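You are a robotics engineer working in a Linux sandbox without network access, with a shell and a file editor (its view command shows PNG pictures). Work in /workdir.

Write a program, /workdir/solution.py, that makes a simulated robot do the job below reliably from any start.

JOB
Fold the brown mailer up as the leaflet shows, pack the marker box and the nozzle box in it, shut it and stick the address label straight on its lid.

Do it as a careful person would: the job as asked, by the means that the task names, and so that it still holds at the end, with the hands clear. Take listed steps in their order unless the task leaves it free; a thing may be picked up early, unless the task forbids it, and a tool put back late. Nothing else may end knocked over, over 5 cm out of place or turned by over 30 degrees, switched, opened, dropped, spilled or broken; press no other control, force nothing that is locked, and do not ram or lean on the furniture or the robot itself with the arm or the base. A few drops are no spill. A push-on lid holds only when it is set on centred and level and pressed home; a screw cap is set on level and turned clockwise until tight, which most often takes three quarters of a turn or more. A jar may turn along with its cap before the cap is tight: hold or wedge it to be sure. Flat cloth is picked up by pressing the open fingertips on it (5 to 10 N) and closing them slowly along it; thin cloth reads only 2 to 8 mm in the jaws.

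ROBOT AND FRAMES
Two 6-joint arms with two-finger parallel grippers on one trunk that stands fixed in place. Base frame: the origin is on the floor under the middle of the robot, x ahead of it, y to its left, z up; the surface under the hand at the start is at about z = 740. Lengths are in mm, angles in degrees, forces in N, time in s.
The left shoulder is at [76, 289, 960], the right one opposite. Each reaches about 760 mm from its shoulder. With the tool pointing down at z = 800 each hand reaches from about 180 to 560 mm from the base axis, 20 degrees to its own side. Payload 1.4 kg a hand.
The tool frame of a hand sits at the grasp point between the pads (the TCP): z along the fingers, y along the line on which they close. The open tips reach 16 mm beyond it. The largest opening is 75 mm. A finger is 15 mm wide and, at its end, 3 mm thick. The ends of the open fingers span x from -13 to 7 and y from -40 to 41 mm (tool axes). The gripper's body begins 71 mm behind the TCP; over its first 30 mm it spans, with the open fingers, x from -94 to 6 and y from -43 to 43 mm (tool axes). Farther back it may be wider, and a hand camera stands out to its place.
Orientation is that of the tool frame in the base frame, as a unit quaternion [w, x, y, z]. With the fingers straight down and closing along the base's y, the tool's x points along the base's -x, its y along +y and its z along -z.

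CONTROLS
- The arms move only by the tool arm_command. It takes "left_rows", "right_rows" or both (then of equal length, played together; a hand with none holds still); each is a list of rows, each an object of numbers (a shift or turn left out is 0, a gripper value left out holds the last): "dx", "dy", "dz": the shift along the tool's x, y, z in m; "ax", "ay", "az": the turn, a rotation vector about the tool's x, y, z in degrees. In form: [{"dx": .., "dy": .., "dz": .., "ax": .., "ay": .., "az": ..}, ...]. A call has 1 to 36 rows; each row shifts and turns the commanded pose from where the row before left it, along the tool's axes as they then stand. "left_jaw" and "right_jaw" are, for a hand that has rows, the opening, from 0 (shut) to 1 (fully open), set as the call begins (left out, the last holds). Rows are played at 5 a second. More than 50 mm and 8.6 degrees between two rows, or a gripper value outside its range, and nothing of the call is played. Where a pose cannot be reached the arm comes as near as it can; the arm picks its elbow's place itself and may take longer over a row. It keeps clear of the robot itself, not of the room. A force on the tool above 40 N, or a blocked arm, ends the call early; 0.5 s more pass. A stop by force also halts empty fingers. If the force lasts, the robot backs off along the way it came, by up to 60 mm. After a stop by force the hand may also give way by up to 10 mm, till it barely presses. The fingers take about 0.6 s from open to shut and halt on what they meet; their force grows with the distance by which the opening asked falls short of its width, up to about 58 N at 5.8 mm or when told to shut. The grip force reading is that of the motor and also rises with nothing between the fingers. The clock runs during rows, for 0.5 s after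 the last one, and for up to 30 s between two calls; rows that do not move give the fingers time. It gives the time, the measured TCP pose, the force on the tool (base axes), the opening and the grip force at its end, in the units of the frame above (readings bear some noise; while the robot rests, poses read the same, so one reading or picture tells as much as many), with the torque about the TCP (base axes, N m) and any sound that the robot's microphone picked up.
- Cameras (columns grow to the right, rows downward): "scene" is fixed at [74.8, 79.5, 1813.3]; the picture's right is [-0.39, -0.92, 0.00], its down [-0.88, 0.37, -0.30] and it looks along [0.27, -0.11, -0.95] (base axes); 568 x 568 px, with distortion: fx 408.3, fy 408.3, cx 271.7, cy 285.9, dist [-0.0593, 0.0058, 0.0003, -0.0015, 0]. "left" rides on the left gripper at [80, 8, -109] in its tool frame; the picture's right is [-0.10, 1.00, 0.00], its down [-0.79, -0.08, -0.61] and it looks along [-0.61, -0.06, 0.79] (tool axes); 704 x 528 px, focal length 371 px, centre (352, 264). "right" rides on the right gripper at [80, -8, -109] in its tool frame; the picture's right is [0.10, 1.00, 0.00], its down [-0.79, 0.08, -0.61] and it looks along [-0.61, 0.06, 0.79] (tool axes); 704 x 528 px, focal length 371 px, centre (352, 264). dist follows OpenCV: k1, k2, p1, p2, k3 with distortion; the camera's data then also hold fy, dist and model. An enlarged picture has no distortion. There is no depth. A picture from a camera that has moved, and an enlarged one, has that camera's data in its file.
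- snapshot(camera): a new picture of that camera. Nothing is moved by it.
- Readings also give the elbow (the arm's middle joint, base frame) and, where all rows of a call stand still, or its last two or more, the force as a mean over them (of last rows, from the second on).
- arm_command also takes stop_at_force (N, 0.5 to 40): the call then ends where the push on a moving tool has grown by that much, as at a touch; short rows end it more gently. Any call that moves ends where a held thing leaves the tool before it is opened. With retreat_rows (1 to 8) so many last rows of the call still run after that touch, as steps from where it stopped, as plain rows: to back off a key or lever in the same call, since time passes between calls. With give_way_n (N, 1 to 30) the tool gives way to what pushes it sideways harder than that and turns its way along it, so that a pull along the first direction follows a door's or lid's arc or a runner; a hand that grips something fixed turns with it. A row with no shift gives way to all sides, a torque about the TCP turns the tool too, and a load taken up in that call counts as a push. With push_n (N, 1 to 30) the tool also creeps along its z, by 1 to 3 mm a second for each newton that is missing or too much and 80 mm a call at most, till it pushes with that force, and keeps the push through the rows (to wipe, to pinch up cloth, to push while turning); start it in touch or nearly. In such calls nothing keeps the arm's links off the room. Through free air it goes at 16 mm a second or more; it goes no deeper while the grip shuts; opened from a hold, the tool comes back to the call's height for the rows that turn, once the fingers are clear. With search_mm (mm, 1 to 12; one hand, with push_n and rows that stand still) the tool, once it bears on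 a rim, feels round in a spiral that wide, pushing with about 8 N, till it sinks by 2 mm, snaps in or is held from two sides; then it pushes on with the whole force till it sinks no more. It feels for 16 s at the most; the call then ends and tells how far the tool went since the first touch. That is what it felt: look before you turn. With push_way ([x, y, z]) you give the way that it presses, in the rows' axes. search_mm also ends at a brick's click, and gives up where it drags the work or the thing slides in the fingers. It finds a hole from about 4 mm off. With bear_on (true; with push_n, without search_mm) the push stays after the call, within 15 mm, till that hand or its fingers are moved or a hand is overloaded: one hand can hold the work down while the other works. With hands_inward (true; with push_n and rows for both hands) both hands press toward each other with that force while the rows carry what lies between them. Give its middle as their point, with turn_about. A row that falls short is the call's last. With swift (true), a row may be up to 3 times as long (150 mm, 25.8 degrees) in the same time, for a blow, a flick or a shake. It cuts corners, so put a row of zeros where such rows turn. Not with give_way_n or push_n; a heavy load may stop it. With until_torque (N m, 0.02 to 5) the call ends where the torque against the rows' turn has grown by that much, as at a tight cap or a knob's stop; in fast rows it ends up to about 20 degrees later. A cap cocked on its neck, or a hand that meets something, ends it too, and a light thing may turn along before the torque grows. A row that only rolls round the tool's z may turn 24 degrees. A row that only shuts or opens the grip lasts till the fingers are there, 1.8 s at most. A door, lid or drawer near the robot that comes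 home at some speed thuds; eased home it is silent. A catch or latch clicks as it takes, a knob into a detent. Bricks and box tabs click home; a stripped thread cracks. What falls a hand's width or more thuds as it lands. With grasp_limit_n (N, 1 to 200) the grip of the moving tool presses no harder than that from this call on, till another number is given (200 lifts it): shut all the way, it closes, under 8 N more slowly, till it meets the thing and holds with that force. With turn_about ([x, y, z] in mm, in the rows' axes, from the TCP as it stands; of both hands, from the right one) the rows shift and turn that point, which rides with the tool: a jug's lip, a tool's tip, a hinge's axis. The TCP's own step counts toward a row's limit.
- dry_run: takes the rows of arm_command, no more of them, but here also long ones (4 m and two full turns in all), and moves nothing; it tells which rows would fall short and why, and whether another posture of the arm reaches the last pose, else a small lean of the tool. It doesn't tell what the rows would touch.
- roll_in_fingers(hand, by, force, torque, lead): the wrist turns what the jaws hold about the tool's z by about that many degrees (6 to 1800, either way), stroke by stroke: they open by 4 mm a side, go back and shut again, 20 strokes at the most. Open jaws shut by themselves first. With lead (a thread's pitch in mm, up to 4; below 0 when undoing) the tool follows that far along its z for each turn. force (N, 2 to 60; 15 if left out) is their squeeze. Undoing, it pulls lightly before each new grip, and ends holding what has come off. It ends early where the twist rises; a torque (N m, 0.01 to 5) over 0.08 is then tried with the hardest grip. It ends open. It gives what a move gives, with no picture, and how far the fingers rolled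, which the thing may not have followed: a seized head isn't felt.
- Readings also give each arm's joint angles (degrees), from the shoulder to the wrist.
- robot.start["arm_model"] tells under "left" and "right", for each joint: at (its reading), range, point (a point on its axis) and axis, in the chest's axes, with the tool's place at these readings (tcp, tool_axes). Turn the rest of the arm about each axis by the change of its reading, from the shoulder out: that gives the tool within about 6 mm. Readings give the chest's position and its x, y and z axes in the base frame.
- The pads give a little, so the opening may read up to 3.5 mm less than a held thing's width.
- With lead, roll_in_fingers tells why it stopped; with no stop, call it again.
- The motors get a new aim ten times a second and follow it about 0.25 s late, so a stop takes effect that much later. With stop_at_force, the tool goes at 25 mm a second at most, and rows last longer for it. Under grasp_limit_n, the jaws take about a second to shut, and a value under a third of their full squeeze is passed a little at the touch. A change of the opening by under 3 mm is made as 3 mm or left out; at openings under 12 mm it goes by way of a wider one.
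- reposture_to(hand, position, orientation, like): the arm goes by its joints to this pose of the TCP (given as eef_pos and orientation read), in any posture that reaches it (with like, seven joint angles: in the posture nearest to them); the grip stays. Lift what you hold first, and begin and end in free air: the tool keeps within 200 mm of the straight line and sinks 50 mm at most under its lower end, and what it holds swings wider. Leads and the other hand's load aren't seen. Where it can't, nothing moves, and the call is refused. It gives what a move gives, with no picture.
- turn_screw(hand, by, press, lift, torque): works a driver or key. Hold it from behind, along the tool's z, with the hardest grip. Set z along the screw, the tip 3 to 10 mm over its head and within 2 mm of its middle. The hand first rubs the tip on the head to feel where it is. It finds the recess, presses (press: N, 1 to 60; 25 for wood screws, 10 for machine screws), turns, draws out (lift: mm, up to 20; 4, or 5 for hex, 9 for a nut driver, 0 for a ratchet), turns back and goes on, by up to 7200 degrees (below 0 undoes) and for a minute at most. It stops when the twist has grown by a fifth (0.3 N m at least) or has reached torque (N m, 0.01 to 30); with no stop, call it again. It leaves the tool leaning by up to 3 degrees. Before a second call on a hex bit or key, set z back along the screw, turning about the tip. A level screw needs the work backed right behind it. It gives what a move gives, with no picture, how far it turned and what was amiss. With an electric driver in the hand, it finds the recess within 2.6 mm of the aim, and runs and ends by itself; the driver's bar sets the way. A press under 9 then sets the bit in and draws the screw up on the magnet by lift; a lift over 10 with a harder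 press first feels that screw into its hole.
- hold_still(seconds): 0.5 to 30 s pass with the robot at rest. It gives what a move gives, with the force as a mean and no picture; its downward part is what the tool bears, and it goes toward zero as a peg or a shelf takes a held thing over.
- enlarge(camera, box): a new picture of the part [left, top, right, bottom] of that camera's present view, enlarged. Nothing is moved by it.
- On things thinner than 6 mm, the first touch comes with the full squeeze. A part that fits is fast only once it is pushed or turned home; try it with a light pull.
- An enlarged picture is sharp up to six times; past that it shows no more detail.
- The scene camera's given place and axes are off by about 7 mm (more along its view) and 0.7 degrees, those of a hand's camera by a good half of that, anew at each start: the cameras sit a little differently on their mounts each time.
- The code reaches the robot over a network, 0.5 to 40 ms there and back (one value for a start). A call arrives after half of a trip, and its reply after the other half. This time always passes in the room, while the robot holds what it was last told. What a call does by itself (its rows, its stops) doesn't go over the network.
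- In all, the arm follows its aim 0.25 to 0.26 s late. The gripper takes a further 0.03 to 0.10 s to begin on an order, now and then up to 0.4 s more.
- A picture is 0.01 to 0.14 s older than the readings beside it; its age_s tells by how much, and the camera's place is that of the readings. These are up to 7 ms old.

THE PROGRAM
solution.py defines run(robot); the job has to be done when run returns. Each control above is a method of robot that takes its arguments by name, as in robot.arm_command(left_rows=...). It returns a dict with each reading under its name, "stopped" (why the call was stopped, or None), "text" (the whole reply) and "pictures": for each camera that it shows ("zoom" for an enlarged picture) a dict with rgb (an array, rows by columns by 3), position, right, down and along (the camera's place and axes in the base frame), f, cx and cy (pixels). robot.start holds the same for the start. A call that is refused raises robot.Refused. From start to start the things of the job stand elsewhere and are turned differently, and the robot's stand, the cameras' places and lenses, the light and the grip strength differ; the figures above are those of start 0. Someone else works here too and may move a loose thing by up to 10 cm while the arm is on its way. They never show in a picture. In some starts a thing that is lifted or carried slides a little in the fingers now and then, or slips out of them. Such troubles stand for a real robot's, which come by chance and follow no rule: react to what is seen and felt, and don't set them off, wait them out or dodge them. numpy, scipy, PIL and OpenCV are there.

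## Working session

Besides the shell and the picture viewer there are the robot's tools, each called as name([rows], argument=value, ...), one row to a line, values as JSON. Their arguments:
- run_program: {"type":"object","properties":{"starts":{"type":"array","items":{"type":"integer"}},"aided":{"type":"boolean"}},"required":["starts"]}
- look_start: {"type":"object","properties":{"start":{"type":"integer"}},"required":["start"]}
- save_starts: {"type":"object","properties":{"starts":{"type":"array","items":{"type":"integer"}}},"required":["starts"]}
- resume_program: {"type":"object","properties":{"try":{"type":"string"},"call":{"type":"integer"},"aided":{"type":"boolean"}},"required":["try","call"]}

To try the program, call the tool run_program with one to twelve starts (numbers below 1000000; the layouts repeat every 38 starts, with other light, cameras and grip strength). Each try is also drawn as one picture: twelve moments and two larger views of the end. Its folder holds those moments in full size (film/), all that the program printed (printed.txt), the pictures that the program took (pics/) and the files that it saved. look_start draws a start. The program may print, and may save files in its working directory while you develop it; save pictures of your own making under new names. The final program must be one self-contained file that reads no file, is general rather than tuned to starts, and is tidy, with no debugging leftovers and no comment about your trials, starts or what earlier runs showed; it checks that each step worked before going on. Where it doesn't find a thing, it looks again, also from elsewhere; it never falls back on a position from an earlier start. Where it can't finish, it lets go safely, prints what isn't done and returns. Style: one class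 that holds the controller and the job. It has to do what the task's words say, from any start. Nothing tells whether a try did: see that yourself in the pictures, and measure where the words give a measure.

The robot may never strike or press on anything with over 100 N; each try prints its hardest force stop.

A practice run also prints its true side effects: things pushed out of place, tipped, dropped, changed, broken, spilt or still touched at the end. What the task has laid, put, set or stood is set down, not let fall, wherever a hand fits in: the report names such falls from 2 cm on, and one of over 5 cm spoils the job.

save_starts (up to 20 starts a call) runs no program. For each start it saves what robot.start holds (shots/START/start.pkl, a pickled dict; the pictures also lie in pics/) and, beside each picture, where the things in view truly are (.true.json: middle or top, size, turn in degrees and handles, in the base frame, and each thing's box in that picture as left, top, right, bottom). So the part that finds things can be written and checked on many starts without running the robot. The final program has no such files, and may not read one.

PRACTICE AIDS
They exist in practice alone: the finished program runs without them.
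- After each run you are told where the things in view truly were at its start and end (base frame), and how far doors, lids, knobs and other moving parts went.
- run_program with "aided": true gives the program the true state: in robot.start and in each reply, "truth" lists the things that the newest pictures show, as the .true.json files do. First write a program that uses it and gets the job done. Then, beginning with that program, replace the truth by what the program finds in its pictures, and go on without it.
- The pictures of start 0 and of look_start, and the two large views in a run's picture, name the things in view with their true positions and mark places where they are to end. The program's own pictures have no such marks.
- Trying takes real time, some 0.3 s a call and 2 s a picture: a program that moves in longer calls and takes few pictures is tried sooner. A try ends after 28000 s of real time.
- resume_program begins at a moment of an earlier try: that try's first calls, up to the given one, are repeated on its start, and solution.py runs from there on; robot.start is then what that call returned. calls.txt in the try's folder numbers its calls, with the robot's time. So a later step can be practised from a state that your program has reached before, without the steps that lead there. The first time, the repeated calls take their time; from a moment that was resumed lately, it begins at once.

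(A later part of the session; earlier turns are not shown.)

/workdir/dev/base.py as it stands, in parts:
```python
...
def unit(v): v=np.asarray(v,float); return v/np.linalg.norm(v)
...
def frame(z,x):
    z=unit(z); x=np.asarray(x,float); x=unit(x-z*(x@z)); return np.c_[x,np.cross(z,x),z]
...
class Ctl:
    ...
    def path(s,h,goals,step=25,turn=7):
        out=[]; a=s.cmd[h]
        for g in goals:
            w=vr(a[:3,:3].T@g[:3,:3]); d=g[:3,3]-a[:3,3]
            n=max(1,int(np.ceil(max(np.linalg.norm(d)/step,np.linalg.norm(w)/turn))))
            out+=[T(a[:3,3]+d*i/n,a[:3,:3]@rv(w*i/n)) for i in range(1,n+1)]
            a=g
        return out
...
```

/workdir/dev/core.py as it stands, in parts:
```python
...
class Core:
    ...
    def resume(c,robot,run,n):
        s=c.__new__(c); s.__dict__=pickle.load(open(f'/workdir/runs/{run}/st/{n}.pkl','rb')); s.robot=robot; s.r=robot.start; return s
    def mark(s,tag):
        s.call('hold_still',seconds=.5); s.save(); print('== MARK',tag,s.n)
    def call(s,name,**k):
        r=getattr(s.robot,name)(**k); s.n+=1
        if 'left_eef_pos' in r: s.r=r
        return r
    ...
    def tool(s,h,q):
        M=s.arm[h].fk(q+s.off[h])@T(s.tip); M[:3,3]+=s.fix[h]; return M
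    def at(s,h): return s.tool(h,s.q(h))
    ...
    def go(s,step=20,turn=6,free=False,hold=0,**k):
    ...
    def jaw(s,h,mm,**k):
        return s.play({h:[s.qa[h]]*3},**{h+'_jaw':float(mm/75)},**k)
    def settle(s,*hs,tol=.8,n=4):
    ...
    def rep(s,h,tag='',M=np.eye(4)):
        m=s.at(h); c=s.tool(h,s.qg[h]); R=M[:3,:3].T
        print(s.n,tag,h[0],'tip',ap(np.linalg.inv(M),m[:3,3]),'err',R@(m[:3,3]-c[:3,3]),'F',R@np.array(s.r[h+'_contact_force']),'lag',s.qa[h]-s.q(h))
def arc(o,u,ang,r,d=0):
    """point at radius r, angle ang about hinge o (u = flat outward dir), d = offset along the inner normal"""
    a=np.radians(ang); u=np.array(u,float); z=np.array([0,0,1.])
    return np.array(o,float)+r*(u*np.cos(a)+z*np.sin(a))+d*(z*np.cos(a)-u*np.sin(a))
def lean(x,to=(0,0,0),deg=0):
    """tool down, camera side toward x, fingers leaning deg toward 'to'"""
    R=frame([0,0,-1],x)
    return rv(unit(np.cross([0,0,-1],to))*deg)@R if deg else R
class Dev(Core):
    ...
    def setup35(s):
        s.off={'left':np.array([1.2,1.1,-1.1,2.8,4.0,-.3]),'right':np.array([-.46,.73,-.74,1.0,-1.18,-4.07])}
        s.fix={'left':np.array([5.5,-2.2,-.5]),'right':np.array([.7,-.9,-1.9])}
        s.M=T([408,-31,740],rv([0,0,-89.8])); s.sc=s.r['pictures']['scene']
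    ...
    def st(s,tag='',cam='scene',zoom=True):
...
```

resume_program(try="017_start35", call=33, aided=true)

```text
start 35: the program ran to its end; ended at 77 s after 25 calls; force stops 0; side effects: parcel is still touched; parcel left side is still touched; picture: runs/019_start35/film.png
truly, at the start (base frame, mm): brown mailer middle [408.0, -31.0, 741.0], turned -90.0 degrees; marker box middle [412.0, 330.0, 758.0], turned 32.0 degrees; brown mailer inside top [412.0, -31.0, 743.0], turned -90.0 degrees; nozzle box middle [483.0, 375.0, 758.0], turned 32.0 degrees; address label middle [463.0, -379.0, 815.0], turned -95.0 degrees; brown mailer right front ear middle [321.0, -147.0, 741.0], turned to -0.0 degrees (shut 90.0, open 0.0); brown mailer front wall middle [319.0, -32.0, 741.0], turned to 0.0 degrees (shut 90.0, open 0.0); brown mailer right outer wall middle [408.0, -157.0, 741.0], turned to -0.0 degrees (shut 90.0, open 0.0); brown mailer right wall top middle [409.0, -193.0, 741.0], turned to 0.0 degrees (shut 90.0, open 0.0); brown mailer right inner wall middle [409.0, -228.0, 741.0], turned to 0.0 degrees (shut 90.0, open 0.0); brown mailer left front ear middle [320.0, 83.0, 741.0], turned to -0.0 degrees (shut 90.0, open 0.0); brown mailer left wall top middle [407.0, 131.0, 741.0], turned to 0.0 degrees (shut 90.0, open 0.0); brown mailer left inner wall middle [407.0, 166.0, 741.0], turned to 0.0 degrees (shut 90.0, open 0.0); brown mailer left outer wall middle [407.0, 95.0, 741.0], turned to -0.0 degrees (shut 90.0, open 0.0); brown mailer right back ear middle [496.0, -146.0, 741.0], turned to 0.0 degrees (shut 90.0, open 0.0); brown mailer back wall middle [497.0, -31.0, 741.0], turned to -0.0 degrees (shut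 90.0, open 0.0)
truly, at the end (base frame, mm): brown mailer middle [413.0, -31.0, 741.0], turned -88.0 degrees; marker box middle [412.0, 330.0, 758.0], turned 32.0 degrees; brown mailer inside top [417.0, -31.0, 743.0], turned -88.0 degrees; nozzle box middle [483.0, 375.0, 758.0], turned 32.0 degrees; address label middle [463.0, -379.0, 815.0], turned -95.0 degrees; brown mailer left inner wall middle [410.0, 67.0, 845.0], turned to 0.7 degrees (shut 90.0, open 0.0); brown mailer left wall top middle [410.0, 66.0, 810.0], turned to 0.7 degrees (shut 90.0, open 0.0); brown mailer left outer wall middle [410.0, 64.0, 774.0], turned to 87.3 degrees (shut 90.0, open 0.0); brown mailer front wall middle [325.0, -33.0, 742.0], turned to 0.9 degrees (shut 90.0, open 0.0); brown mailer back wall middle [502.0, -28.0, 741.0], turned to 0.0 degrees (shut 90.0, open 0.0); brown mailer right outer wall middle [417.0, -157.0, 742.0], turned to 0.1 degrees (shut 90.0, open 0.0); brown mailer right front ear middle [329.0, -148.0, 742.0], turned to 0.0 degrees (shut 90.0, open 0.0); brown mailer left back ear middle [497.0, 87.0, 742.0], turned to 0.0 degrees (shut 90.0, open 0.0); brown mailer left front ear middle [322.0, 82.0, 742.0], turned to 0.0 degrees (shut 90.0, open 0.0); brown mailer right wall top middle [418.0, -192.0, 742.0], turned to -0.0 degrees (shut 90.0, open 0.0); brown mailer right inner wall middle [419.0, -228.0, 742.0], turned to -0.0 degrees (shut 90.0, open 0.0)
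truly, parts that move: brown mailer right front ear turns from 90 (shut) to 0 (open) degrees: -0 at the start, -0 to -0 on the way, 0 at the end; brown mailer front wall turns from 90 (shut) to 0 (open) degrees: 0 at the start, 0 to 0.9 on the way, 0.9 at the end; brown mailer right outer wall turns from 90 (shut) to 0 (open) degrees: -0 at the start, -0 to 0.1 on the way, 0.1 at the end; brown mailer right wall top turns from 90 (shut) to 0 (open) degrees: 0 at the start, 0 to 0 on the way, -0 at the end; brown mailer right inner wall turns from 90 (shut) to 0 (open) degrees: 0 at the start, 0 to 0 on the way, -0 at the end; brown mailer left front ear turns from 90 (shut) to 0 (open) degrees: -0 at the start, -0 to -0 on the way, 0 at the end; brown mailer left wall top turns from 90 (shut) to 0 (open) degrees: 0 at the start, -0.1 to 11.4 on the way, 0.7 at the end; brown mailer left inner wall turns from 90 (shut) to 0 (open) degrees: 0 at the start, 0 to 10.5 on the way, 0.7 at the end
41 15 l tip [-192.3   -1.5   39.9] err [ 0.8 -1.5 -0. ] F [-2.4  2.6  0.1] lag [ 0.2 -0.8  0.2 -0.9 -3.8  0.4]
8.6 7.0 6.4
43 25 l tip [-185.7   -1.2   64.8] err [-0.4 -1.2 -0.7] F [-1.3  1.7  0. ] lag [ 0.1 -0.9  0.4 -0.5 -2.8  0.3]
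14.9 10.4 9.5
45 35 l tip [-176.3   -1.5   87.3] err [-2.7 -1.5 -1.2] F [-1.3  0.5 -0.3] lag [ 0.2 -1.1  0.8 -0.9 -2.3  0.3]
23.6 11.3 10.5
47 45 l tip [-158.6   -0.1  105.2] err [-1.8 -0.   0.6] F [-1.4  1.7 -0.8] lag [ 0.6 -0.9 -0.5 -1.1 -1.7  0.6]
35.2 10.4 9.5
== MARK lifted 49
50 55 l tip [-134.8   -0.1  107.3] err [-1.6 -0.1 -1.1] F [-1.2 -0.1  0.8] lag [ 0.5  0.3  0.8 -1.3 -1.8  0.8]
48.4 7.8 7.0
52 65 l tip [-111.7   -0.1  102.1] err [-1.9 -0.1  0.3] F [-2.2 -0.4  0.8] lag [ 0.6  0.8  0.6 -1.3 -1.8  0.8]
61.8 5.5 4.5
54 75 l tip [-92.7   0.4  89.7] err [-2.8  0.4  1.9] F [-3.8  0.4  3.5] lag [ 1.   0.7  0.7 -1.7 -0.2  0.2]
73.2 2.0 1.4
56 85 l tip [-75.3  -1.1  77.3] err [ 1.3 -1.1  2.3] F [-0.9 -0.8  2.2] lag [ 0.5  0.7  0.4 -1.   0.5 -0.3]
87.9 0.7 0.7
== MARK 85 58
```

```bash
cd /workdir; cat > solution.py <<'E'
import sys; sys.path.insert(0,'/workdir/dev')
from core import *
def ang(c,h,names):
    r=c.call('enlarge',camera=h,box=[130,50,580,400]); return ' '.join(str(t['now']) for n in names for t in r['truth'] if n in t['name'])
def run(robot):
    c=Dev.resume(robot,'019_start35',58)
    h='left'; e=np.array([-228.,0,0]); u=np.array([-1.,0,0]); L=135; jaw=60; pre=4; names=['left outer','left wall top','left inner']
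    P=c.P;M=c.M; z=np.array([0,0,1.]); o=e-u*L
    def Q(p,f=(0,0,0),deg=8):
        R=lean([0,-1,0],-u,deg); sg=np.sign(R[:,1]@u); return (P(p,R)@T([0,-sg*jaw/2,0]),M[:3,:3]@f)
    for a in (70,55,40,25,100,70,50,30,115,90,70,50,35):
        c.go(**{h:Q(arc(o,u,a,58),(0,0,0),45)},step=8,turn=3); print(a,ang(c,h,names),M[:3,:3].T@c.r['left_contact_force'])
    c.call('hold_still',seconds=20); print(ang(c,h,names))
E
```

```text
(no output)
```

resume_program(try="019_start35", call=58, aided=true)

```text
start 35: the program ran to its end; ended at 115 s after 28 calls; force stops 0; side effects: parcel is still touched; parcel left inner is still touched; picture: runs/020_start35/film.png
truly, at the start (base frame, mm): brown mailer middle [408.0, -31.0, 741.0], turned -90.0 degrees; marker box middle [412.0, 330.0, 758.0], turned 32.0 degrees; brown mailer inside top [412.0, -31.0, 743.0], turned -90.0 degrees; nozzle box middle [483.0, 375.0, 758.0], turned 32.0 degrees; address label middle [463.0, -379.0, 815.0], turned -95.0 degrees; brown mailer right front ear middle [321.0, -147.0, 741.0], turned to -0.0 degrees (shut 90.0, open 0.0); brown mailer front wall middle [319.0, -32.0, 741.0], turned to 0.0 degrees (shut 90.0, open 0.0); brown mailer right outer wall middle [408.0, -157.0, 741.0], turned to -0.0 degrees (shut 90.0, open 0.0); brown mailer right wall top middle [409.0, -193.0, 741.0], turned to 0.0 degrees (shut 90.0, open 0.0); brown mailer right inner wall middle [409.0, -228.0, 741.0], turned to 0.0 degrees (shut 90.0, open 0.0); brown mailer left front ear middle [320.0, 83.0, 741.0], turned to -0.0 degrees (shut 90.0, open 0.0); brown mailer left wall top middle [407.0, 131.0, 741.0], turned to 0.0 degrees (shut 90.0, open 0.0); brown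 mailer left inner wall middle [407.0, 166.0, 741.0], turned to 0.0 degrees (shut 90.0, open 0.0); brown mailer left outer wall middle [407.0, 95.0, 741.0], turned to -0.0 degrees (shut 90.0, open 0.0); brown mailer right back ear middle [496.0, -146.0, 741.0], turned to 0.0 degrees (shut 90.0, open 0.0); brown mailer back wall middle [497.0, -31.0, 741.0], turned to -0.0 degrees (shut 90.0, open 0.0)
truly, at the end (base frame, mm): brown mailer middle [413.0, -31.0, 741.0], turned -88.0 degrees; marker box middle [412.0, 330.0, 758.0], turned 32.0 degrees; brown mailer inside top [417.0, -31.0, 743.0], turned -88.0 degrees; nozzle box middle [483.0, 375.0, 758.0], turned 32.0 degrees; address label middle [463.0, -379.0, 815.0], turned -95.0 degrees; brown mailer left wall top middle [409.0, 108.0, 793.0], turned to -0.7 degrees (shut 90.0, open 0.0); brown mailer left inner wall middle [408.0, 132.0, 819.0], turned to -0.8 degrees (shut 90.0, open 0.0); brown mailer left outer wall middle [410.0, 84.0, 766.0], turned to 48.7 degrees (shut 90.0, open 0.0); brown mailer front wall middle [325.0, -33.0, 742.0], turned to 0.9 degrees (shut 90.0, open 0.0); brown mailer back wall middle [502.0, -28.0, 741.0], turned to 0.0 degrees (shut 90.0, open 0.0); brown mailer right outer wall middle [417.0, -157.0, 742.0], turned to 0.1 degrees (shut 90.0, open 0.0); brown mailer left back ear middle [497.0, 87.0, 742.0], turned to 0.0 degrees (shut 90.0, open 0.0); brown mailer left front ear middle [322.0, 82.0, 742.0], turned to 0.0 degrees (shut 90.0, open 0.0); brown mailer right front ear middle [329.0, -148.0, 742.0], turned to -0.0 degrees (shut 90.0, open 0.0); brown mailer right back ear middle [504.0, -143.0, 742.0], turned to 0.0 degrees (shut 90.0, open 0.0); brown mailer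 right wall top middle [418.0, -193.0, 742.0], turned to -0.0 degrees (shut 90.0, open 0.0)
truly, parts that move: brown mailer right front ear turns from 90 (shut) to 0 (open) degrees: -0 at the start, -0 to -0 on the way, -0 at the end; brown mailer front wall turns from 90 (shut) to 0 (open) degrees: 0 at the start, 0 to 0.9 on the way, 0.9 at the end; brown mailer right outer wall turns from 90 (shut) to 0 (open) degrees: -0 at the start, -0 to 0.1 on the way, 0.1 at the end; brown mailer right wall top turns from 90 (shut) to 0 (open) degrees: 0 at the start, 0 to 0 on the way, -0 at the end; brown mailer right inner wall turns from 90 (shut) to 0 (open) degrees: 0 at the start, 0 to 0 on the way, -0 at the end; brown mailer left front ear turns from 90 (shut) to 0 (open) degrees: -0 at the start, -0 to -0 on the way, 0 at the end; brown mailer left wall top turns from 90 (shut) to 0 (open) degrees: 0 at the start, -8.9 to 11.4 on the way, -0.7 at the end; brown mailer left inner wall turns from 90 (shut) to 0 (open) degrees: 0 at the start, -7.9 to 10.5 on the way, -0.8 at the end
70 70.7 0.7 0.7 [-0.1  2.9 -1. ]
55 57.9 0.7 0.7 [1.  0.7 0.5]
40 51.4 0.7 0.7 [-1.2 -1.9  2.6]
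25 44.3 0.7 0.7 [-1.9 -1.   3.3]
100 95.7 -0.5 -0.3 [-1.7 -0.8  0.4]
70 69.7 -0.5 -0.3 [ 0.2  3.  -0.7]
50 54.9 -0.1 -0.2 [0.1 0.9 1.2]
30 46.8 -0.1 -0.2 [-1.6  0.1  2.6]
115 108.5 -8.8 -7.9 [-3.2 -2.3  0.8]
90 90.3 -1.3 -1.4 [ 0.1  2.9 -0.9]
70 71.0 -1.3 -1.3 [ 0.5  0.7 -0.8]
50 55.3 -0.7 -0.8 [ 0.2 -0.7  1. ]
35 49.4 -0.7 -0.8 [-0.5 -0.1  3.1]
48.7 -0.7 -0.8
```

```bash
cd /workdir; cat > solution.py <<'E'
import sys; sys.path.insert(0,'/workdir/dev')
from core import *
def ang(c,h,names):
    r=c.call('enlarge',camera=h,box=[130,50,580,400]); return ' '.join(str(t['now']) for n in names for t in r['truth'] if n in t['name'])
def run(robot):
    c=Dev.resume(robot,'019_start35',58)
    h='left'; e=np.array([-228.,0,0]); u=np.array([-1.,0,0]); L=135; jaw=75; pre=4; names=['left outer','left wall top','left inner']
    P=c.P;M=c.M; z=np.array([0,0,1.]); o=e-u*L; Y=np.array([0,1.,0])
    def Q(p,f=(0,0,0),deg=8):
        R=lean([0,-1,0],-u,deg); sg=np.sign(R[:,1]@u); return (P(p,R)@T([0,-sg*jaw/2,0]),M[:3,:3]@f)
    c.jaw(h,75)
    def mv(a,y=0,deg=35,r=58): c.go(**{h:Q(arc(o,u,a,r)+Y*y,(0,0,0),deg)},step=10,turn=4); print(a,y,ang(c,h,names),M[:3,:3].T@c.r['left_contact_force'])
    mv(75);mv(60);mv(50);mv(50,75); c.call('hold_still',seconds=20); print(ang(c,h,names))
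    mv(50);mv(110,0,45);mv(90);mv(75);mv(65);mv(65,75)
    mv(65);mv(110,0,45); c.call('hold_still',seconds=20);mv(90);mv(75);mv(65);mv(65,75)
E
```

```text
(no output)
```

resume_program(try="019_start35", call=58, aided=true)

```text
start 35: the program ran to its end; ended at 144 s after 36 calls; force stops 0; side effects: parcel is still touched; picture: runs/021_start35/film.png
truly, at the start (base frame, mm): brown mailer middle [408.0, -31.0, 741.0], turned -90.0 degrees; marker box middle [412.0, 330.0, 758.0], turned 32.0 degrees; brown mailer inside top [412.0, -31.0, 743.0], turned -90.0 degrees; nozzle box middle [483.0, 375.0, 758.0], turned 32.0 degrees; address label middle [463.0, -379.0, 815.0], turned -95.0 degrees; brown mailer right front ear middle [321.0, -147.0, 741.0], turned to -0.0 degrees (shut 90.0, open 0.0); brown mailer front wall middle [319.0, -32.0, 741.0], turned to 0.0 degrees (shut 90.0, open 0.0); brown mailer right outer wall middle [408.0, -157.0, 741.0], turned to -0.0 degrees (shut 90.0, open 0.0); brown mailer right wall top middle [409.0, -193.0, 741.0], turned to 0.0 degrees (shut 90.0, open 0.0); brown mailer right inner wall middle [409.0, -228.0, 741.0], turned to 0.0 degrees (shut 90.0, open 0.0); brown mailer left front ear middle [320.0, 83.0, 741.0], turned to -0.0 degrees (shut 90.0, open 0.0); brown mailer left wall top middle [407.0, 131.0, 741.0], turned to 0.0 degrees (shut 90.0, open 0.0); brown mailer left inner wall middle [407.0, 166.0, 741.0], turned to 0.0 degrees (shut 90.0, open 0.0); brown mailer left outer wall middle [407.0, 95.0, 741.0], turned to -0.0 degrees (shut 90.0, open 0.0); brown mailer right back ear middle [496.0, -146.0, 741.0], turned to 0.0 degrees (shut 90.0, open 0.0); brown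 mailer back wall middle [497.0, -31.0, 741.0], turned to -0.0 degrees (shut 90.0, open 0.0)
truly, at the end (base frame, mm): brown mailer middle [405.0, -35.0, 741.0], turned -81.0 degrees; marker box middle [412.0, 330.0, 758.0], turned 32.0 degrees; brown mailer inside top [409.0, -35.0, 743.0], turned -81.0 degrees; nozzle box middle [483.0, 375.0, 758.0], turned 32.0 degrees; address label middle [463.0, -379.0, 815.0], turned -95.0 degrees; brown mailer front wall middle [317.0, -49.0, 742.0], turned to 0.8 degrees (shut 90.0, open 0.0); brown mailer left back ear middle [474.0, 92.0, 742.0], turned to 0.0 degrees (shut 90.0, open 0.0); brown mailer back wall middle [493.0, -22.0, 741.0], turned to 0.0 degrees (shut 90.0, open 0.0); brown mailer right outer wall middle [423.0, -160.0, 742.0], turned to 0.1 degrees (shut 90.0, open 0.0); brown mailer left wall top middle [383.0, 107.0, 788.0], turned to 1.0 degrees (shut 90.0, open 0.0); brown mailer left outer wall middle [387.0, 81.0, 764.0], turned to 42.5 degrees (shut 90.0, open 0.0); brown mailer left lid wing middle [563.0, 96.0, 742.0], turned to 0.9 degrees (shut 90.0, open 0.0); brown mailer right front ear middle [335.0, -162.0, 742.0], turned to 0.0 degrees (shut 90.0, open 0.0); brown mailer left inner wall middle [379.0, 132.0, 813.0], turned to 1.1 degrees (shut 90.0, open 0.0); brown mailer right back ear middle [508.0, -136.0, 742.0], turned to 0.1 degrees (shut 90.0, open 0.0); brown mailer right wall top middle [429.0, -195.0, 742.0], turned to -0.0 degrees (shut 90.0, open 0.0)
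truly, parts that move: brown mailer right front ear turns from 90 (shut) to 0 (open) degrees: -0 at the start, -0 to -0 on the way, 0 at the end; brown mailer front wall turns from 90 (shut) to 0 (open) degrees: 0 at the start, 0 to 0.9 on the way, 0.8 at the end; brown mailer right outer wall turns from 90 (shut) to 0 (open) degrees: -0 at the start, -0 to 0.1 on the way, 0.1 at the end; brown mailer right wall top turns from 90 (shut) to 0 (open) degrees: 0 at the start, 0 to 0 on the way, -0 at the end; brown mailer right inner wall turns from 90 (shut) to 0 (open) degrees: 0 at the start, 0 to 0 on the way, -0 at the end; brown mailer left front ear turns from 90 (shut) to 0 (open) degrees: -0 at the start, -0 to -0 on the way, 0 at the end; brown mailer left wall top turns from 90 (shut) to 0 (open) degrees: 0 at the start, 0 to 1.5 on the way, 1 at the end; brown mailer left inner wall turns from 90 (shut) to 0 (open) degrees: 0 at the start, 0 to 1.3 on the way, 1.1 at the end
75 0 71.1 1.0 0.9 [-1.  -1.7 -1.8]
60 0 65.0 1.5 1.2 [ 1.3  2.9 -1.7]
50 0 59.8 1.5 1.3 [0.  0.  1.6]
50 75 42.5 1.2 0.7 [-1.  -0.5  0.4]
42.5 1.2 0.7
50 0 45.3 1.0 1.1 [-0.9  6.7  0.2]
110 0 42.5 1.0 1.1 [-4.6  0.6  3. ]
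90 0 42.5 1.0 1.1 [ 0.2 -0.  -1.7]
75 0 42.5 1.0 1.1 [ 1.3  2.5 -0.5]
65 0 42.5 1.0 1.1 [ 0.4  1.3 -1.1]
65 75 42.5 1.0 1.1 [-0.9 -4.1  0.8]
65 0 42.5 1.0 1.1 [ 0.3  2.5 -0.6]
110 0 42.5 1.0 1.1 [-3.8 -1.3  3.3]
90 0 42.5 1.0 1.1 [ 0.3 -0.6 -0.2]
75 0 42.5 1.0 1.1 [1.  2.5 0.1]
65 0 42.5 1.0 1.1 [ 1.5  2.6 -1.2]
65 75 42.5 1.0 1.1 [ 0.8 -3.7 -0.7]
```

```bash
cd /workdir; cat > solution.py <<'E'
import sys; sys.path.insert(0,'/workdir/dev')
from core import *
names=['left outer','left wall top','left inner']
def ang(c,h):
    r=c.call('snapshot',camera=h); return ' '.join(str(t['now']) for n in names for t in r['truth'] if n in t['name'])
def run(robot):
    c=Dev.resume(robot,'019_start35',58)
    h='left'; e=np.array([-228.,0,0]); u=np.array([-1.,0,0]); L=135; jaw=60
    P=c.P;M=c.M; z=np.array([0,0,1.]); o=e-u*L; Y=np.array([0,1.,0])
    RR=lean([1,0,0],[-1,0,0],20)
    c.go(right=[P([20,0,3],RR),P([20,0,30],RR),P([150,0,30],RR),P([150,0,8],RR)]); c.go(right=[P([150,0,3],RR),P([150,0,2],RR,[0,0,-18])],step=10)
    R=lean([0,-1,0],-u,45); t=c.at(h)
    c.go(left=[t@T([0,0,-20])]); 
    c.go(left=[P([-170,0,150],R),P([-230,0,170],R)],step=12); print('free',ang(c,h))
    R=lean([0,-1,0],-u,20)
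    c.go(left=P([-230,0,150],R),left_jaw=0)
    c.go(left=P([-215,0,60],R)); c.mark('closed')
    def push(a,wait=0):
        c.go(left=[P([-150,0,60],R),P([-100,0,55],R)]+[P(arc(o,u,b,55,-3),R) for b in np.linspace(95,a,5)],step=12)
        if wait: c.call('hold_still',seconds=wait)
        s=ang(c,h); F=M[:3,:3].T@c.r['left_contact_force']
        c.go(left=[P([-100,0,75],R),P([-200,0,75],R)],step=12); print(a,wait,s,F,'->',ang(c,h))
        c.go(left=P([-205,0,60],R))
    push(95); push(95,20); push(115); push(115); push(135); push(135,20); push(160)
    c.call('hold_still',seconds=30); print(ang(c,h))
E
```

```text
(no output)
```

resume_program(try="019_start35", call=58, aided=true)

```text
start 35: the program ran to its end; ended at 218 s after 47 calls; force stops 0; side effects: parcel right side is still touched; picture: runs/022_start35/film.png
truly, at the start (base frame, mm): brown mailer middle [408.0, -31.0, 741.0], turned -90.0 degrees; marker box middle [412.0, 330.0, 758.0], turned 32.0 degrees; brown mailer inside top [412.0, -31.0, 743.0], turned -90.0 degrees; nozzle box middle [483.0, 375.0, 758.0], turned 32.0 degrees; address label middle [463.0, -379.0, 815.0], turned -95.0 degrees; brown mailer right front ear middle [321.0, -147.0, 741.0], turned to -0.0 degrees (shut 90.0, open 0.0); brown mailer front wall middle [319.0, -32.0, 741.0], turned to 0.0 degrees (shut 90.0, open 0.0); brown mailer right outer wall middle [408.0, -157.0, 741.0], turned to -0.0 degrees (shut 90.0, open 0.0); brown mailer right wall top middle [409.0, -193.0, 741.0], turned to 0.0 degrees (shut 90.0, open 0.0); brown mailer right inner wall middle [409.0, -228.0, 741.0], turned to 0.0 degrees (shut 90.0, open 0.0); brown mailer left front ear middle [320.0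, 83.0, 741.0], turned to -0.0 degrees (shut 90.0, open 0.0); brown mailer left wall top middle [407.0, 131.0, 741.0], turned to 0.0 degrees (shut 90.0, open 0.0); brown mailer left inner wall middle [407.0, 166.0, 741.0], turned to 0.0 degrees (shut 90.0, open 0.0); brown mailer left outer wall middle [407.0, 95.0, 741.0], turned to -0.0 degrees (shut 90.0, open 0.0); brown mailer right back ear middle [496.0, -146.0, 741.0], turned to 0.0 degrees (shut 90.0, open 0.0); brown mailer back wall middle [497.0, -31.0, 741.0], turned to -0.0 degrees (shut 90.0, open 0.0)
truly, at the end (base frame, mm): brown mailer middle [419.0, -68.0, 742.0], turned -85.0 degrees; marker box middle [412.0, 330.0, 758.0], turned 32.0 degrees; brown mailer inside top [423.0, -67.0, 743.0], turned -85.0 degrees; nozzle box middle [483.0, 375.0, 758.0], turned 32.0 degrees; address label middle [463.0, -379.0, 815.0], turned -95.0 degrees; brown mailer right outer wall middle [431.0, -193.0, 741.0], turned to -0.0 degrees (shut 90.0, open 0.0); brown mailer right wall top middle [434.0, -229.0, 741.0], turned to 0.3 degrees (shut 90.0, open 0.0); brown mailer right front ear middle [343.0, -190.0, 742.0], turned to 0.7 degrees (shut 90.0, open 0.0); brown mailer right inner wall middle [438.0, -264.0, 742.0], turned to 0.0 degrees (shut 90.0, open 0.0); brown mailer left inner wall middle [405.0, 81.0, 829.0], turned to 0.1 degrees (shut 90.0, open 0.0); brown mailer right back ear middle [517.0, -174.0, 742.0], turned to 0.8 degrees (shut 90.0, open 0.0); brown mailer left wall top middle [407.0, 62.0, 800.0], turned to -0.3 degrees (shut 90.0, open 0.0); brown mailer front wall middle [331.0, -76.0, 742.0], turned to 0.7 degrees (shut 90.0, open 0.0); brown mailer left outer wall middle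 [409.0, 43.0, 769.0], turned to 57.9 degrees (shut 90.0, open 0.0); brown mailer back wall middle [508.0, -59.0, 742.0], turned to 0.0 degrees (shut 90.0, open 0.0); brown mailer left back ear middle [496.0, 55.0, 742.0], turned to 0.0 degrees (shut 90.0, open 0.0)
truly, parts that move: brown mailer right front ear turns from 90 (shut) to 0 (open) degrees: -0 at the start, -0 to 0.8 on the way, 0.7 at the end; brown mailer front wall turns from 90 (shut) to 0 (open) degrees: 0 at the start, 0 to 0.9 on the way, 0.7 at the end; brown mailer right outer wall turns from 90 (shut) to 0 (open) degrees: -0 at the start, -0 to 0.5 on the way, -0 at the end; brown mailer right wall top turns from 90 (shut) to 0 (open) degrees: 0 at the start, 0 to 0.3 on the way, 0.3 at the end; brown mailer right inner wall turns from 90 (shut) to 0 (open) degrees: 0 at the start, 0 to 0 on the way, 0 at the end; brown mailer left front ear turns from 90 (shut) to 0 (open) degrees: -0 at the start, -0 to -0 on the way, -0 at the end; brown mailer left wall top turns from 90 (shut) to 0 (open) degrees: 0 at the start, -3.4 to 5 on the way, -0.3 at the end; brown mailer left inner wall turns from 90 (shut) to 0 (open) degrees: 0 at the start, -3.1 to 4.5 on the way, 0.1 at the end
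free 0.7 0.7
== MARK closed 66
95 0 71.6 3.6 3.3 [-2.  -2.4  1.4] -> 43.6 1.3 1.4
95 20 71.3 4.2 3.9 [-1.7 -1.6  1.7] -> 43.6 1.3 1.4
115 0 78.7 4.9 4.5 [-3.7 -3.8  2.3] -> 43.6 1.4 1.4
115 0 78.6 5.0 4.5 [-2.4 -1.8  2. ] -> 43.6 1.4 1.4
135 0 91.2 -1.8 -1.7 [-3.2 -5.3  5.5] -> 45.4 1.4 1.4
135 20 94.0 -3.4 -3.1 [-2.7 -1.1  3.6] -> 52.7 1.4 1.4
160 0 120.2 -0.8 -0.4 [-1.3 -2.   2.5] -> 57.9 -0.3 0.1
57.9 -0.3 0.1
```

```bash
cd /workdir
cat > solution.py <<'E'
import sys; sys.path.insert(0,'/workdir/dev')
from core import *
names=['left outer','left wall top','left inner']
def ang(c,h):
    r=c.call('snapshot',camera=h); return ' '.join(str(t['now']) for n in names for t in r['truth'] if n in t['name'])
def run(robot):
    c=Dev.resume(robot,'022_start35',66)
    c.st(); m=c.truth['brown mailer']; c.M=T([*m['centre'][:2],740],rv([0,0,m['yaw']]))
    h='left'; e=np.array([-228.,0,0]); u=np.array([-1.,0,0]); L=135
    P=c.P;M=c.M; z=np.array([0,0,1.]); o=e-u*L
    R=lean([0,-1,0],-u,20)
    def push(a,wait=0,f=0):
        c.go(left=[P([-150,0,55],R),P([-100,0,50],R)]+[P(arc(o,u,b,50,-3),R) for b in np.linspace(92,a,6)],step=12)
        if f: c.go(left=P(arc(o,u,a,50,-3),R,[0,0,-f]),step=12)
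        if wait: c.call('hold_still',seconds=wait)
        s=ang(c,h); F=M[:3,:3].T@c.r['left_contact_force']
        c.go(left=[P(arc(o,u,b,50,-3),R) for b in np.linspace(a,92,6)]+[P([-190,0,60],R)],step=12); print(a,wait,f,s,F,'->',ang(c,h))
    push(100); push(100,30); push(100,30); push(130); push(130,10); push(130,30); push(160); push(160,30); push(178); push(178,0,15); push(178,30,15)
    c.call('hold_still',seconds=30); print(ang(c,h))
    c.call('hold_still',seconds=30); print(ang(c,h))
E
```

```text
(no output)
```

resume_program(try="022_start35", call=66, aided=true)

```text
start 35: the program ran to its end; ended at 410 s after 57 calls; force stops 0; side effects: parcel right side is still touched; picture: runs/023_start35/film.png
truly, at the start (base frame, mm): brown mailer middle [408.0, -31.0, 741.0], turned -90.0 degrees; marker box middle [412.0, 330.0, 758.0], turned 32.0 degrees; brown mailer inside top [412.0, -31.0, 743.0], turned -90.0 degrees; nozzle box middle [483.0, 375.0, 758.0], turned 32.0 degrees; address label middle [463.0, -379.0, 815.0], turned -95.0 degrees; brown mailer right front ear middle [321.0, -147.0, 741.0], turned to -0.0 degrees (shut 90.0, open 0.0); brown mailer front wall middle [319.0, -32.0, 741.0], turned to 0.0 degrees (shut 90.0, open 0.0); brown mailer right outer wall middle [408.0, -157.0, 741.0], turned to -0.0 degrees (shut 90.0, open 0.0); brown mailer right wall top middle [409.0, -193.0, 741.0], turned to 0.0 degrees (shut 90.0, open 0.0); brown mailer right inner wall middle [409.0, -228.0, 741.0], turned to 0.0 degrees (shut 90.0, open 0.0); brown mailer left front ear middle [320.0, 83.0, 741.0], turned to -0.0 degrees (shut 90.0, open 0.0); brown mailer left wall top middle [407.0, 131.0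, 741.0], turned to 0.0 degrees (shut 90.0, open 0.0); brown mailer left inner wall middle [407.0, 166.0, 741.0], turned to 0.0 degrees (shut 90.0, open 0.0); brown mailer left outer wall middle [407.0, 95.0, 741.0], turned to -0.0 degrees (shut 90.0, open 0.0); brown mailer right back ear middle [496.0, -146.0, 741.0], turned to 0.0 degrees (shut 90.0, open 0.0); brown mailer back wall middle [497.0, -31.0, 741.0], turned to -0.0 degrees (shut 90.0, open 0.0)
truly, at the end (base frame, mm): brown mailer middle [420.0, -68.0, 742.0], turned -85.0 degrees; marker box middle [412.0, 330.0, 758.0], turned 32.0 degrees; brown mailer inside top [424.0, -68.0, 743.0], turned -85.0 degrees; address label middle [463.0, -379.0, 815.0], turned -95.0 degrees; brown mailer right outer wall middle [431.0, -194.0, 741.0], turned to -0.0 degrees (shut 90.0, open 0.0); brown mailer right wall top middle [435.0, -229.0, 741.0], turned to 0.3 degrees (shut 90.0, open 0.0); brown mailer right front ear middle [343.0, -191.0, 742.0], turned to 0.4 degrees (shut 90.0, open 0.0); brown mailer right inner wall middle [438.0, -264.0, 742.0], turned to -0.0 degrees (shut 90.0, open 0.0); brown mailer left wall top middle [410.0, 32.0, 810.0], turned to -0.2 degrees (shut 90.0, open 0.0); brown mailer left inner wall middle [410.0, 35.0, 845.0], turned to -0.3 degrees (shut 90.0, open 0.0); brown mailer right back ear middle [518.0, -174.0, 742.0], turned to 0.5 degrees (shut 90.0, open 0.0); brown mailer left outer wall middle [411.0, 28.0, 774.0], turned to 84.3 degrees (shut 90.0, open 0.0); brown mailer front wall middle [331.0, -76.0, 742.0], turned to 0.0 degrees (shut 90.0, open 0.0); brown mailer left back ear middle [496.0, 55.0, 742.0], turned to 0.0 degrees (shut 90.0, open 0.0);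 brown mailer left front ear middle [322.0, 38.0, 742.0], turned to 0.0 degrees (shut 90.0, open 0.0); brown mailer back wall middle [508.0, -60.0, 742.0], turned to 0.0 degrees (shut 90.0, open 0.0)
truly, parts that move: brown mailer right front ear turns from 90 (shut) to 0 (open) degrees: -0 at the start, -0 to 0.6 on the way, 0.4 at the end; brown mailer front wall turns from 90 (shut) to 0 (open) degrees: 0 at the start, 0 to 0.9 on the way, 0 at the end; brown mailer right outer wall turns from 90 (shut) to 0 (open) degrees: -0 at the start, -0 to 0.5 on the way, -0 at the end; brown mailer right wall top turns from 90 (shut) to 0 (open) degrees: 0 at the start, 0 to 0.3 on the way, 0.3 at the end; brown mailer right inner wall turns from 90 (shut) to 0 (open) degrees: 0 at the start, 0 to 0 on the way, -0 at the end; brown mailer left front ear turns from 90 (shut) to 0 (open) degrees: -0 at the start, -0 to -0 on the way, 0 at the end; brown mailer left wall top turns from 90 (shut) to 0 (open) degrees: 0 at the start, -1.4 to 1.4 on the way, -0.2 at the end; brown mailer left inner wall turns from 90 (shut) to 0 (open) degrees: 0 at the start, -1.5 to 1.4 on the way, -0.3 at the end
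67  low=43 | M (array([37.,  5.,  2.]), -85.0, 0)
100 0 0 91.5 -1.4 -1.2 [-3.5 -1.9  2.2] -> 48.1 1.4 1.4
100 30 0 94.0 -1.3 -1.3 [-2.1 -1.8  1. ] -> 52.7 1.4 1.4
100 30 0 94.2 -1.4 -1.4 [-1.8 -1.4  1.5] -> 52.8 1.4 1.4
130 0 0 121.2 -1.3 -1.3 [-3.7 -4.3  1.4] -> 60.0 1.3 1.0
130 10 0 125.0 0.6 0.7 [-3.3 -2.2  0.3] -> 72.4 0.6 0.7
130 30 0 125.4 -0.1 0.0 [-2.2 -1.2  0.9] -> 72.9 0.1 0.1
160 0 0 140.6 0.4 0.2 [-7.2 -4.7  5.8] -> 77.0 0.4 0.2
160 30 0 140.8 -1.2 -1.3 [-6.4 -2.8  5.8] -> 83.3 -0.8 -0.8
178 0 0 141.5 -1.0 -0.9 [-9.  -4.4 10.9] -> 83.5 -0.7 -0.8
178 0 15 142.2 -1.0 -0.9 [-4.9 -0.8 24.9] -> 84.0 -0.8 -0.8
178 30 15 142.3 -0.3 -0.3 [-4.2  1.2 25.6] -> 84.4 -0.2 -0.3
84.4 -0.2 -0.3
84.3 -0.2 -0.3
```

```bash
cd /workdir
cat summ.py; python summ.py | head -45; cat > /tmp/reach.py <<'E'
import sys; sys.path.insert(0,'/workdir/dev')
from core import *
s=pickle.load(open('/workdir/shots/35/start.pkl','rb')); A=Arm(s['arm_model']['left']); print(A.rng.T)
sh=np.array([76,289,0.])
for z in (0,60,130,200):
  row=[]
  for ln in (-20,-10,0,15,30,45,60,75,90):
    ok=[]
    for r in range(150,800,10):
        R=lean([-1,0,0],[1,0,0],ln) if ln>=0 else lean([-1,0,0],[-1,0,0],-ln)
        q,e=A.ik(T(sh+[r,0,740+z],R)@T([0,0,-16]),np.array([0,30,90,40,90,0.]),4)
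        if e<1: ok.append(r)
    row.append('%d:%s'%(ln,(ok[0],ok[-1]) if ok else '-'))
  print(z,*row)
E
python /tmp/reach.py
```

```text
import json,pickle,numpy as np
for i in range(38):
    T={}
    for c in ['scene','left','right']:
        d=json.load(open(f'shots/{i}/pics/000_{c}.true.json'))
        for t in d['things']: T[t['name']]=t
    s=pickle.load(open(f'shots/{i}/start.pkl','rb'))
    def f(n):
        t=T.get(n)
        if not t: return '--'
        return '%s %s %d'%([int(x) for x in t['centre']],[int(x) for x in t['size']],t['yaw'])
    print(i,f('brown mailer'),'|',f('marker box'),'|',f('nozzle box'),'|',f('address label'), [n for n in T if not n.startswith('brown') and n not in('marker box','nozzle box','address label')])
0 [382, -150, 741] [186, 113, 3] -122 | [382, 368, 758] [48, 135, 20] -46 | [440, 308, 758] [46, 75, 20] -46 | [463, -479, 815] [50, 85, 0] -68 []
1 [477, 57, 741] [186, 113, 3] -64 | [522, 435, 758] [48, 135, 20] 27 | [597, 473, 758] [46, 75, 20] 27 | [647, -278, 815] [50, 85, 0] -83 []
2 [400, -154, 741] [186, 113, 3] -84 | [456, 243, 758] [48, 135, 20] -148 | [385, 198, 758] [46, 75, 20] -148 | [468, -418, 815] [50, 85, 0] -126 []
3 [424, -50, 741] [186, 113, 3] -106 | [463, 416, 758] [48, 135, 20] -130 | [408, 352, 758] [46, 75, 20] -130 | [443, -287, 815] [50, 85, 0] -115 []
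4 [272, 5, 741] [186, 113, 3] -93 | [361, 427, 758] [48, 135, 20] -87 | [365, 343, 758] [46, 75, 20] -87 | [358, -413, 815] [50, 85, 0] -59 []
5 [365, -44, 741] [186, 113, 3] -100 | [281, 346, 758] [48, 135, 20] 41 | [345, 401, 758] [46, 75, 20] 41 | [354, -411, 815] [50, 85, 0] -68 ['label feeder', 'web order board', 'web order leaflet']
6 [455, -174, 741] [186, 113, 3] -108 | [460, 273, 758] [48, 135, 20] -139 | [397, 218, 758] [46, 75, 20] -139 | [506, -484, 815] [50, 85, 0] -69 ['web order board']
7 [429, -138, 741] [186, 113, 3] -102 | [436, 293, 758] [48, 135, 20] 82 | [448, 376, 758] [46, 75, 20] 82 | [554, -444, 815] [50, 85, 0] -115 ['web order board']
8 [418, -154, 741] [186, 113, 3] -105 | [411, 289, 758] [48, 135, 20] 153 | [336, 327, 758] [46, 75, 20] 153 | [385, -485, 815] [50, 85, 0] -80 ['web order board']
9 [487, -97, 741] [186, 113, 3] -113 | [498, 334, 758] [48, 135, 20] -88 | [501, 250, 758] [46, 75, 20] -88 | [545, -381, 815] [50, 85, 0] -98 ['web order board']
10 [368, -25, 741] [186, 113, 3] -88 | [394, 466, 758] [48, 135, 20] -68 | [425, 388, 758] [46, 75, 20] -68 | [484, -400, 815] [50, 85, 0] -70 []
11 [427, 43, 741] [186, 113, 3] -113 | [385, 406, 758] [48, 135, 20] -8 | [468, 394, 758] [46, 75, 20] -8 | [516, -371, 815] [50, 85, 0] -59 ['web order board']
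12 [472, -11, 741] [186, 113, 3] -118 | [520, 389, 758] [48, 135, 20] -112 | [488, 312, 758] [46, 75, 20] -112 | [516, -431, 815] [50, 85, 0] -98 ['web order board']
13 [287, 113, 741] [186, 113, 3] -102 | [345, 510, 758] [48, 135, 20] -28 | [419, 471, 758] [46, 75, 20] -28 | [417, -276, 815] [50, 85, 0] -60 []
14 [368, -129, 741] [186, 113, 3] -77 | [398, 247, 758] [48, 135, 20] 77 | [418, 328, 758] [46, 75, 20] 77 | [495, -453, 815] [50, 85, 0] -75 []
15 [352, -96, 741] [186, 113, 3] -88 | [396, 333, 758] [48, 135, 20] -107 | [371, 253, 758] [46, 75, 20] -107 | [400, -486, 815] [50, 85, 0] -96 ['web order board']
16 [282, -9, 741] [186, 113, 3] -120 | [369, 345, 758] [48, 135, 20] -154 | [293, 309, 758] [46, 75, 20] -154 | -- []
17 [476, 15, 741] [186, 113, 3] -120 | [422, 301, 758] [48, 135, 20] 30 | [495, 343, 758] [46, 75, 20] 30 | [546, -380, 815] [50, 85, 0] -85 ['web order board']
18 [278, 24, 741] [186, 113, 3] -101 | [410, 493, 758] [48, 135, 20] -160 | [331, 465, 758] [46, 75, 20] -160 | [382, -331, 815] [50, 85, 0] -77 []
19 [425, -7, 741] [186, 113, 3] -122 | [412, 367, 758] [48, 135, 20] 103 | [392, 449, 758] [46, 75, 20] 103 | [483, -347, 815] [50, 85, 0] -116 ['web order board', 'label feeder']
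20 [431, -94, 741] [186, 113, 3] -68 | [483, 335, 758] [48, 135, 20] -48 | [539, 273, 758] [46, 75, 20] -48 | [585, -403, 815] [50, 85, 0] -59 ['web order board']
21 [368, -92, 741] [186, 113, 3] -80 | [506, 294, 758] [48, 135, 20] -123 | [460, 223, 758] [46, 75, 20] -123 | [481, -483, 815] [50, 85, 0] -56 []
22 [467, -180, 741] [186, 113, 3] -100 | [482, 166, 758] [48, 135, 20] 81 | [496, 248, 758] [46, 75, 20] 81 | [556, -513, 815] [50, 85, 0] -87 ['web order board']
23 [365, 56, 741] [186, 113, 3] -93 | [427, 455, 758] [48, 135, 20] -65 | [463, 379, 758] [46, 75, 20] -65 | [530, -334, 815] [50, 85, 0] -99 []
24 [447, -25, 741] [186, 113, 3] -54 | [443, 370, 758] [48, 135, 20] 26 | [518, 406, 758] [46, 75, 20] 26 | [567, -350, 815] [50, 85, 0] -124 ['web order board']
25 [470, 5, 741] [186, 113, 3] -96 | [653, 351, 758] [48, 135, 20] -166 | [571, 330, 758] [46, 75, 20] -166 | [632, -367, 815] [50, 85, 0] -123 []
26 [473, -37, 741] [186, 113, 3] -119 | [506, 414, 758] [48, 135, 20] -91 | [505, 330, 758] [46, 75, 20] -91 | [534, -321, 815] [50, 85, 0] -103 ['web order board', 'label feeder']
27 [443, -13, 741] [186, 113, 3] -119 | [489, 385, 758] [48, 135, 20] 118 | [451, 459, 758] [46, 75, 20] 118 | [561, -268, 815] [50, 85, 0] -129 ['web order board']
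28 [367, 80, 741] [186, 113, 3] -109 | [422, 478, 758] [48, 135, 20] 22 | [500, 510, 758] [46, 75, 20] 22 | [430, -309, 815] [50, 85, 0] -80 ['web order board']
29 [370, -145, 741] [186, 113, 3] -105 | [306, 312, 758] [48, 135, 20] -76 | [327, 231, 758] [46, 75, 20] -76 | [440, -448, 815] [50, 85, 0] -90 []
30 [356, -171, 741] [186, 113, 3] -113 | [347, 242, 758] [48, 135, 20] 48 | [403, 304, 758] [46, 75, 20] 48 | [375, -500, 815] [50, 85, 0] -66 []
31 [325, -120, 741] [186, 113, 3] -73 | [348, 263, 758] [48, 135, 20] 176 | [264, 269, 758] [46, 75, 20] 176 | [338, -429, 815] [50, 85, 0] -103 []
32 [284, -226, 741] [186, 113, 3] -83 | [314, 192, 758] [48, 135, 20] 89 | [316, 276, 758] [46, 75, 20] 89 | [384, -447, 815] [50, 85, 0] -108 []
33 [430, -177, 741] [186, 113, 3] -100 | [430, 357, 758] [48, 135, 20] -109 | [403, 278, 758] [46, 75, 20] -109 | [534, -420, 815] [50, 85, 0] -86 []
34 [376, -113, 741] [186, 113, 3] -96 | [476, 280, 758] [48, 135, 20] 138 | [413, 336, 758] [46, 75, 20] 138 | [436, -479, 815] [50, 85, 0] -107 []
35 [408, -31, 741] [186, 113, 3] -90 | [412, 330, 758] [48, 135, 20] 32 | [483, 375, 758] [46, 75, 20] 32 | [463, -379, 815] [50, 85, 0] -95 []
36 [448, 85, 741] [186, 113, 3] -124 | [497, 435, 758] [48, 135, 20] -145 | [428, 387, 758] [46, 75, 20] -145 | [457, -351, 815] [50, 85, 0] -84 ['web order board']
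37 [380, -65, 741] [186, 113, 3] -96 | [403, 277, 758] [48, 135, 20] 83 | [413, 360, 758] [46, 75, 20] 83 | [536, -386, 815] [50, 85, 0] -66 ['web order board']
[[-148.  -88.    2.  -88.    2. -118.]
 [ 173.  118.  175.   88.  178.  118.]]
0 -20:(150, 370) -10:(150, 420) 0:(150, 470) 15:(150, 540) 30:(200, 610) 45:(260, 670) 60:(340, 710) 75:(490, 740) 90:(610, 740)
60 -20:(150, 350) -10:(150, 410) 0:(150, 460) 15:(150, 530) 30:(160, 600) 45:(250, 660) 60:(310, 720) 75:(440, 750) 90:(580, 760)
130 -20:(150, 300) -10:(150, 370) 0:(150, 430) 15:(150, 510) 30:(150, 580) 45:(150, 650) 60:(280, 710) 75:(350, 750) 90:(530, 770)
200 -20:(150, 170) -10:(150, 290) 0:(150, 380) 15:(150, 480) 30:(150, 560) 45:(150, 630) 60:(170, 700) 75:(150, 740) 90:(390, 770)
```

```bash
cd /workdir
cat > dev/job.py <<'E'
from core import *
X,Y,Z=np.eye(3)
def tilt(cam,*leans):
    R=frame(-Z,cam)
    for to,deg in leans: R=rv(unit(np.cross(-Z,to))*deg)@R
    return R
class Job(Dev):
    def see(s,tag='',cam='scene',upd=True):
        s.st(tag,cam); m=s.truth.get('brown mailer')
        if m and upd: s.M=T([*m['centre'][:2],740],rv([0,0,m['yaw']]))
    def G(s,p,R,f=(0,0,0),back=(0,0,0),jaw=0):
        return s.M@T(p,R)@T([0,-np.sign(R[:,1]@back)*jaw/2,0]),s.M[:3,:3]@np.array(f,float)
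    def mv(s,h,goals,jaw=None,**k):
        if jaw is not None: k[h+'_jaw']=jaw/75
        return s.go(**{h:goals},**k)
    def where(s,h): return np.linalg.inv(s.M)@s.tool(h,s.qg[h])
    def force(s,h): return s.M[:3,:3].T@s.r[h+'_contact_force']
    def up(s,h,z=90,dx=0):
        W=s.where(h); p=W[:3,3]
        s.mv(h,[s.G(p+2*Z,W[:3,:3]),s.G([p[0]+dx,p[1],z],W[:3,:3])])
    def hold(s,h,p,jaw=75,deg=35,f=18):
        g=SIDE[h]; R=tilt(g*X,(-g*X,deg)); p=np.array([g*p[0],p[1],0.])
        s.mv(h,[s.G(p+80*Z,R)],jaw=jaw); s.mv(h,[s.G(p+12*Z,R)]); s.settle(h,tol=2)
        s.mv(h,[s.G(p+5*Z,R),s.G(p+4*Z,R,-f*Z)],step=12)
    def drag(s,h,M):
        g=SIDE[h]; R=tilt(g*X,(-g*X,15))
        s.hold(h,(0,0),75,15,8); s.M=M
        s.mv(h,[s.G(4*Z,R,-8*Z)],step=8,turn=3); s.rep(h,'drag',M); s.up(h,80)
    def peel(s,h,o,u,L,cam,pre=4,jaw=60,side=0,up=1.5,dbg=False):
        o=np.array(o,float); e=o+u*L
        Q=lambda p,f=(0,0,0),d=8:s.G(p,tilt(cam,(-cam,side),(-u,d)),f,u,jaw)
        s.mv(h,[Q(e+u*8+Z*25)],jaw=jaw)
        s.mv(h,[Q(e+u*3+Z*6)],step=5); s.settle(h)
        s.mv(h,[Q(e+u*3-Z,-1.5*Z)],step=2)
        s.mv(h,[Q(e-Z,-3*u-3*Z),Q(e-Z,-pre*u-3*Z)],step=5)
        if dbg: s.rep(h,'pre',s.M)
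        s.mv(h,[Q(e-Z,-pre*u+f*Z) for f in (-1.5,0,1)]+[Q(arc(o,u,a,L)-Z,arc([0,0,0],u,a,-pre,up)) for a in np.degrees(np.array([2,4,7,11,16,22])/L)],step=2)
        if dbg: s.rep(h,'up',s.M)
        return Q
E
cat > solution.py <<'E'
import sys; sys.path.insert(0,'/workdir/dev')
from job import *
def run(robot):
    c=Job(robot); c.setup35(); c.see()
    c.mv('left',[c.G([-200,0,150],tilt(-X))])
    c.drag('right',T([365,-20,740],rv([0,0,-80]))); c.see('dragged')
    c.drag('right',T([360,-20,740],rv([0,0,-90]))); c.mv('right',[c.G([150,-60,100],tilt(X))]); c.see('dragged')
    c.hold('left',(60,0)); c.see('held'); c.mark('held')
    o=np.array([70,-56.4,0]); Q=c.peel('right',o,-Y,64.8,X,side=0,pre=4,up=2,dbg=True); c.see('peel',upd=False)
    c.mv('right',[Q(arc(o,-Y,a,r)-Z,arc([0,0,0],-Y,a,-p,1)) for a,r,p in ((30,64,3),(45,62,1),(60,58,0))],step=4); c.see('60',upd=False)
E
python dev/stub.py 35 2>&1 | tail -12
```

```text
1   | M (array([0., 0., 1.]), -90.0, 0)
6 drag r tip [ 11.4 -17.6 -15.6] err [ 11.4 -17.6 -19.6] F [ 0.3 -0.7  0.3] lag [ 0.2 -0.8  0.6 -0.4 -0.4 -0.4]
8 dragged  | M (array([18., 40.,  1.]), -90.0, 0)
12 drag r tip [ 15.  -15.9 -15.4] err [ 15.  -15.9 -19.4] F [ 0.4 -0.6  0.3] lag [ 0.2 -0.8  0.6 -0.4  0.4  0.4]
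15 dragged  | M (array([11., 48.,  1.]), -90.0, 0)
19 held  | M (array([0., 0., 1.]), -90.0, 0)
== MARK held 20
24 pre r tip [ 62.4 -70.3   5. ] err [-7.6 21.2  1.8] F [ 0.4 -0.6  0.3] lag [-0.2 -0.1 -0.5 -0.4  0.4 -0.4]
25 up r tip [ 60.3 -57.5  35. ] err [-9.7 30.3 10.2] F [ 0.4 -0.6  0.3] lag [-0.2 -0.7 -0.6  0.4 -0.4 -0.4]
26 peel  | M (array([0., 0., 1.]), -90.0, 0)
28 60  | M (array([0., 0., 1.]), -90.0, 0)
```

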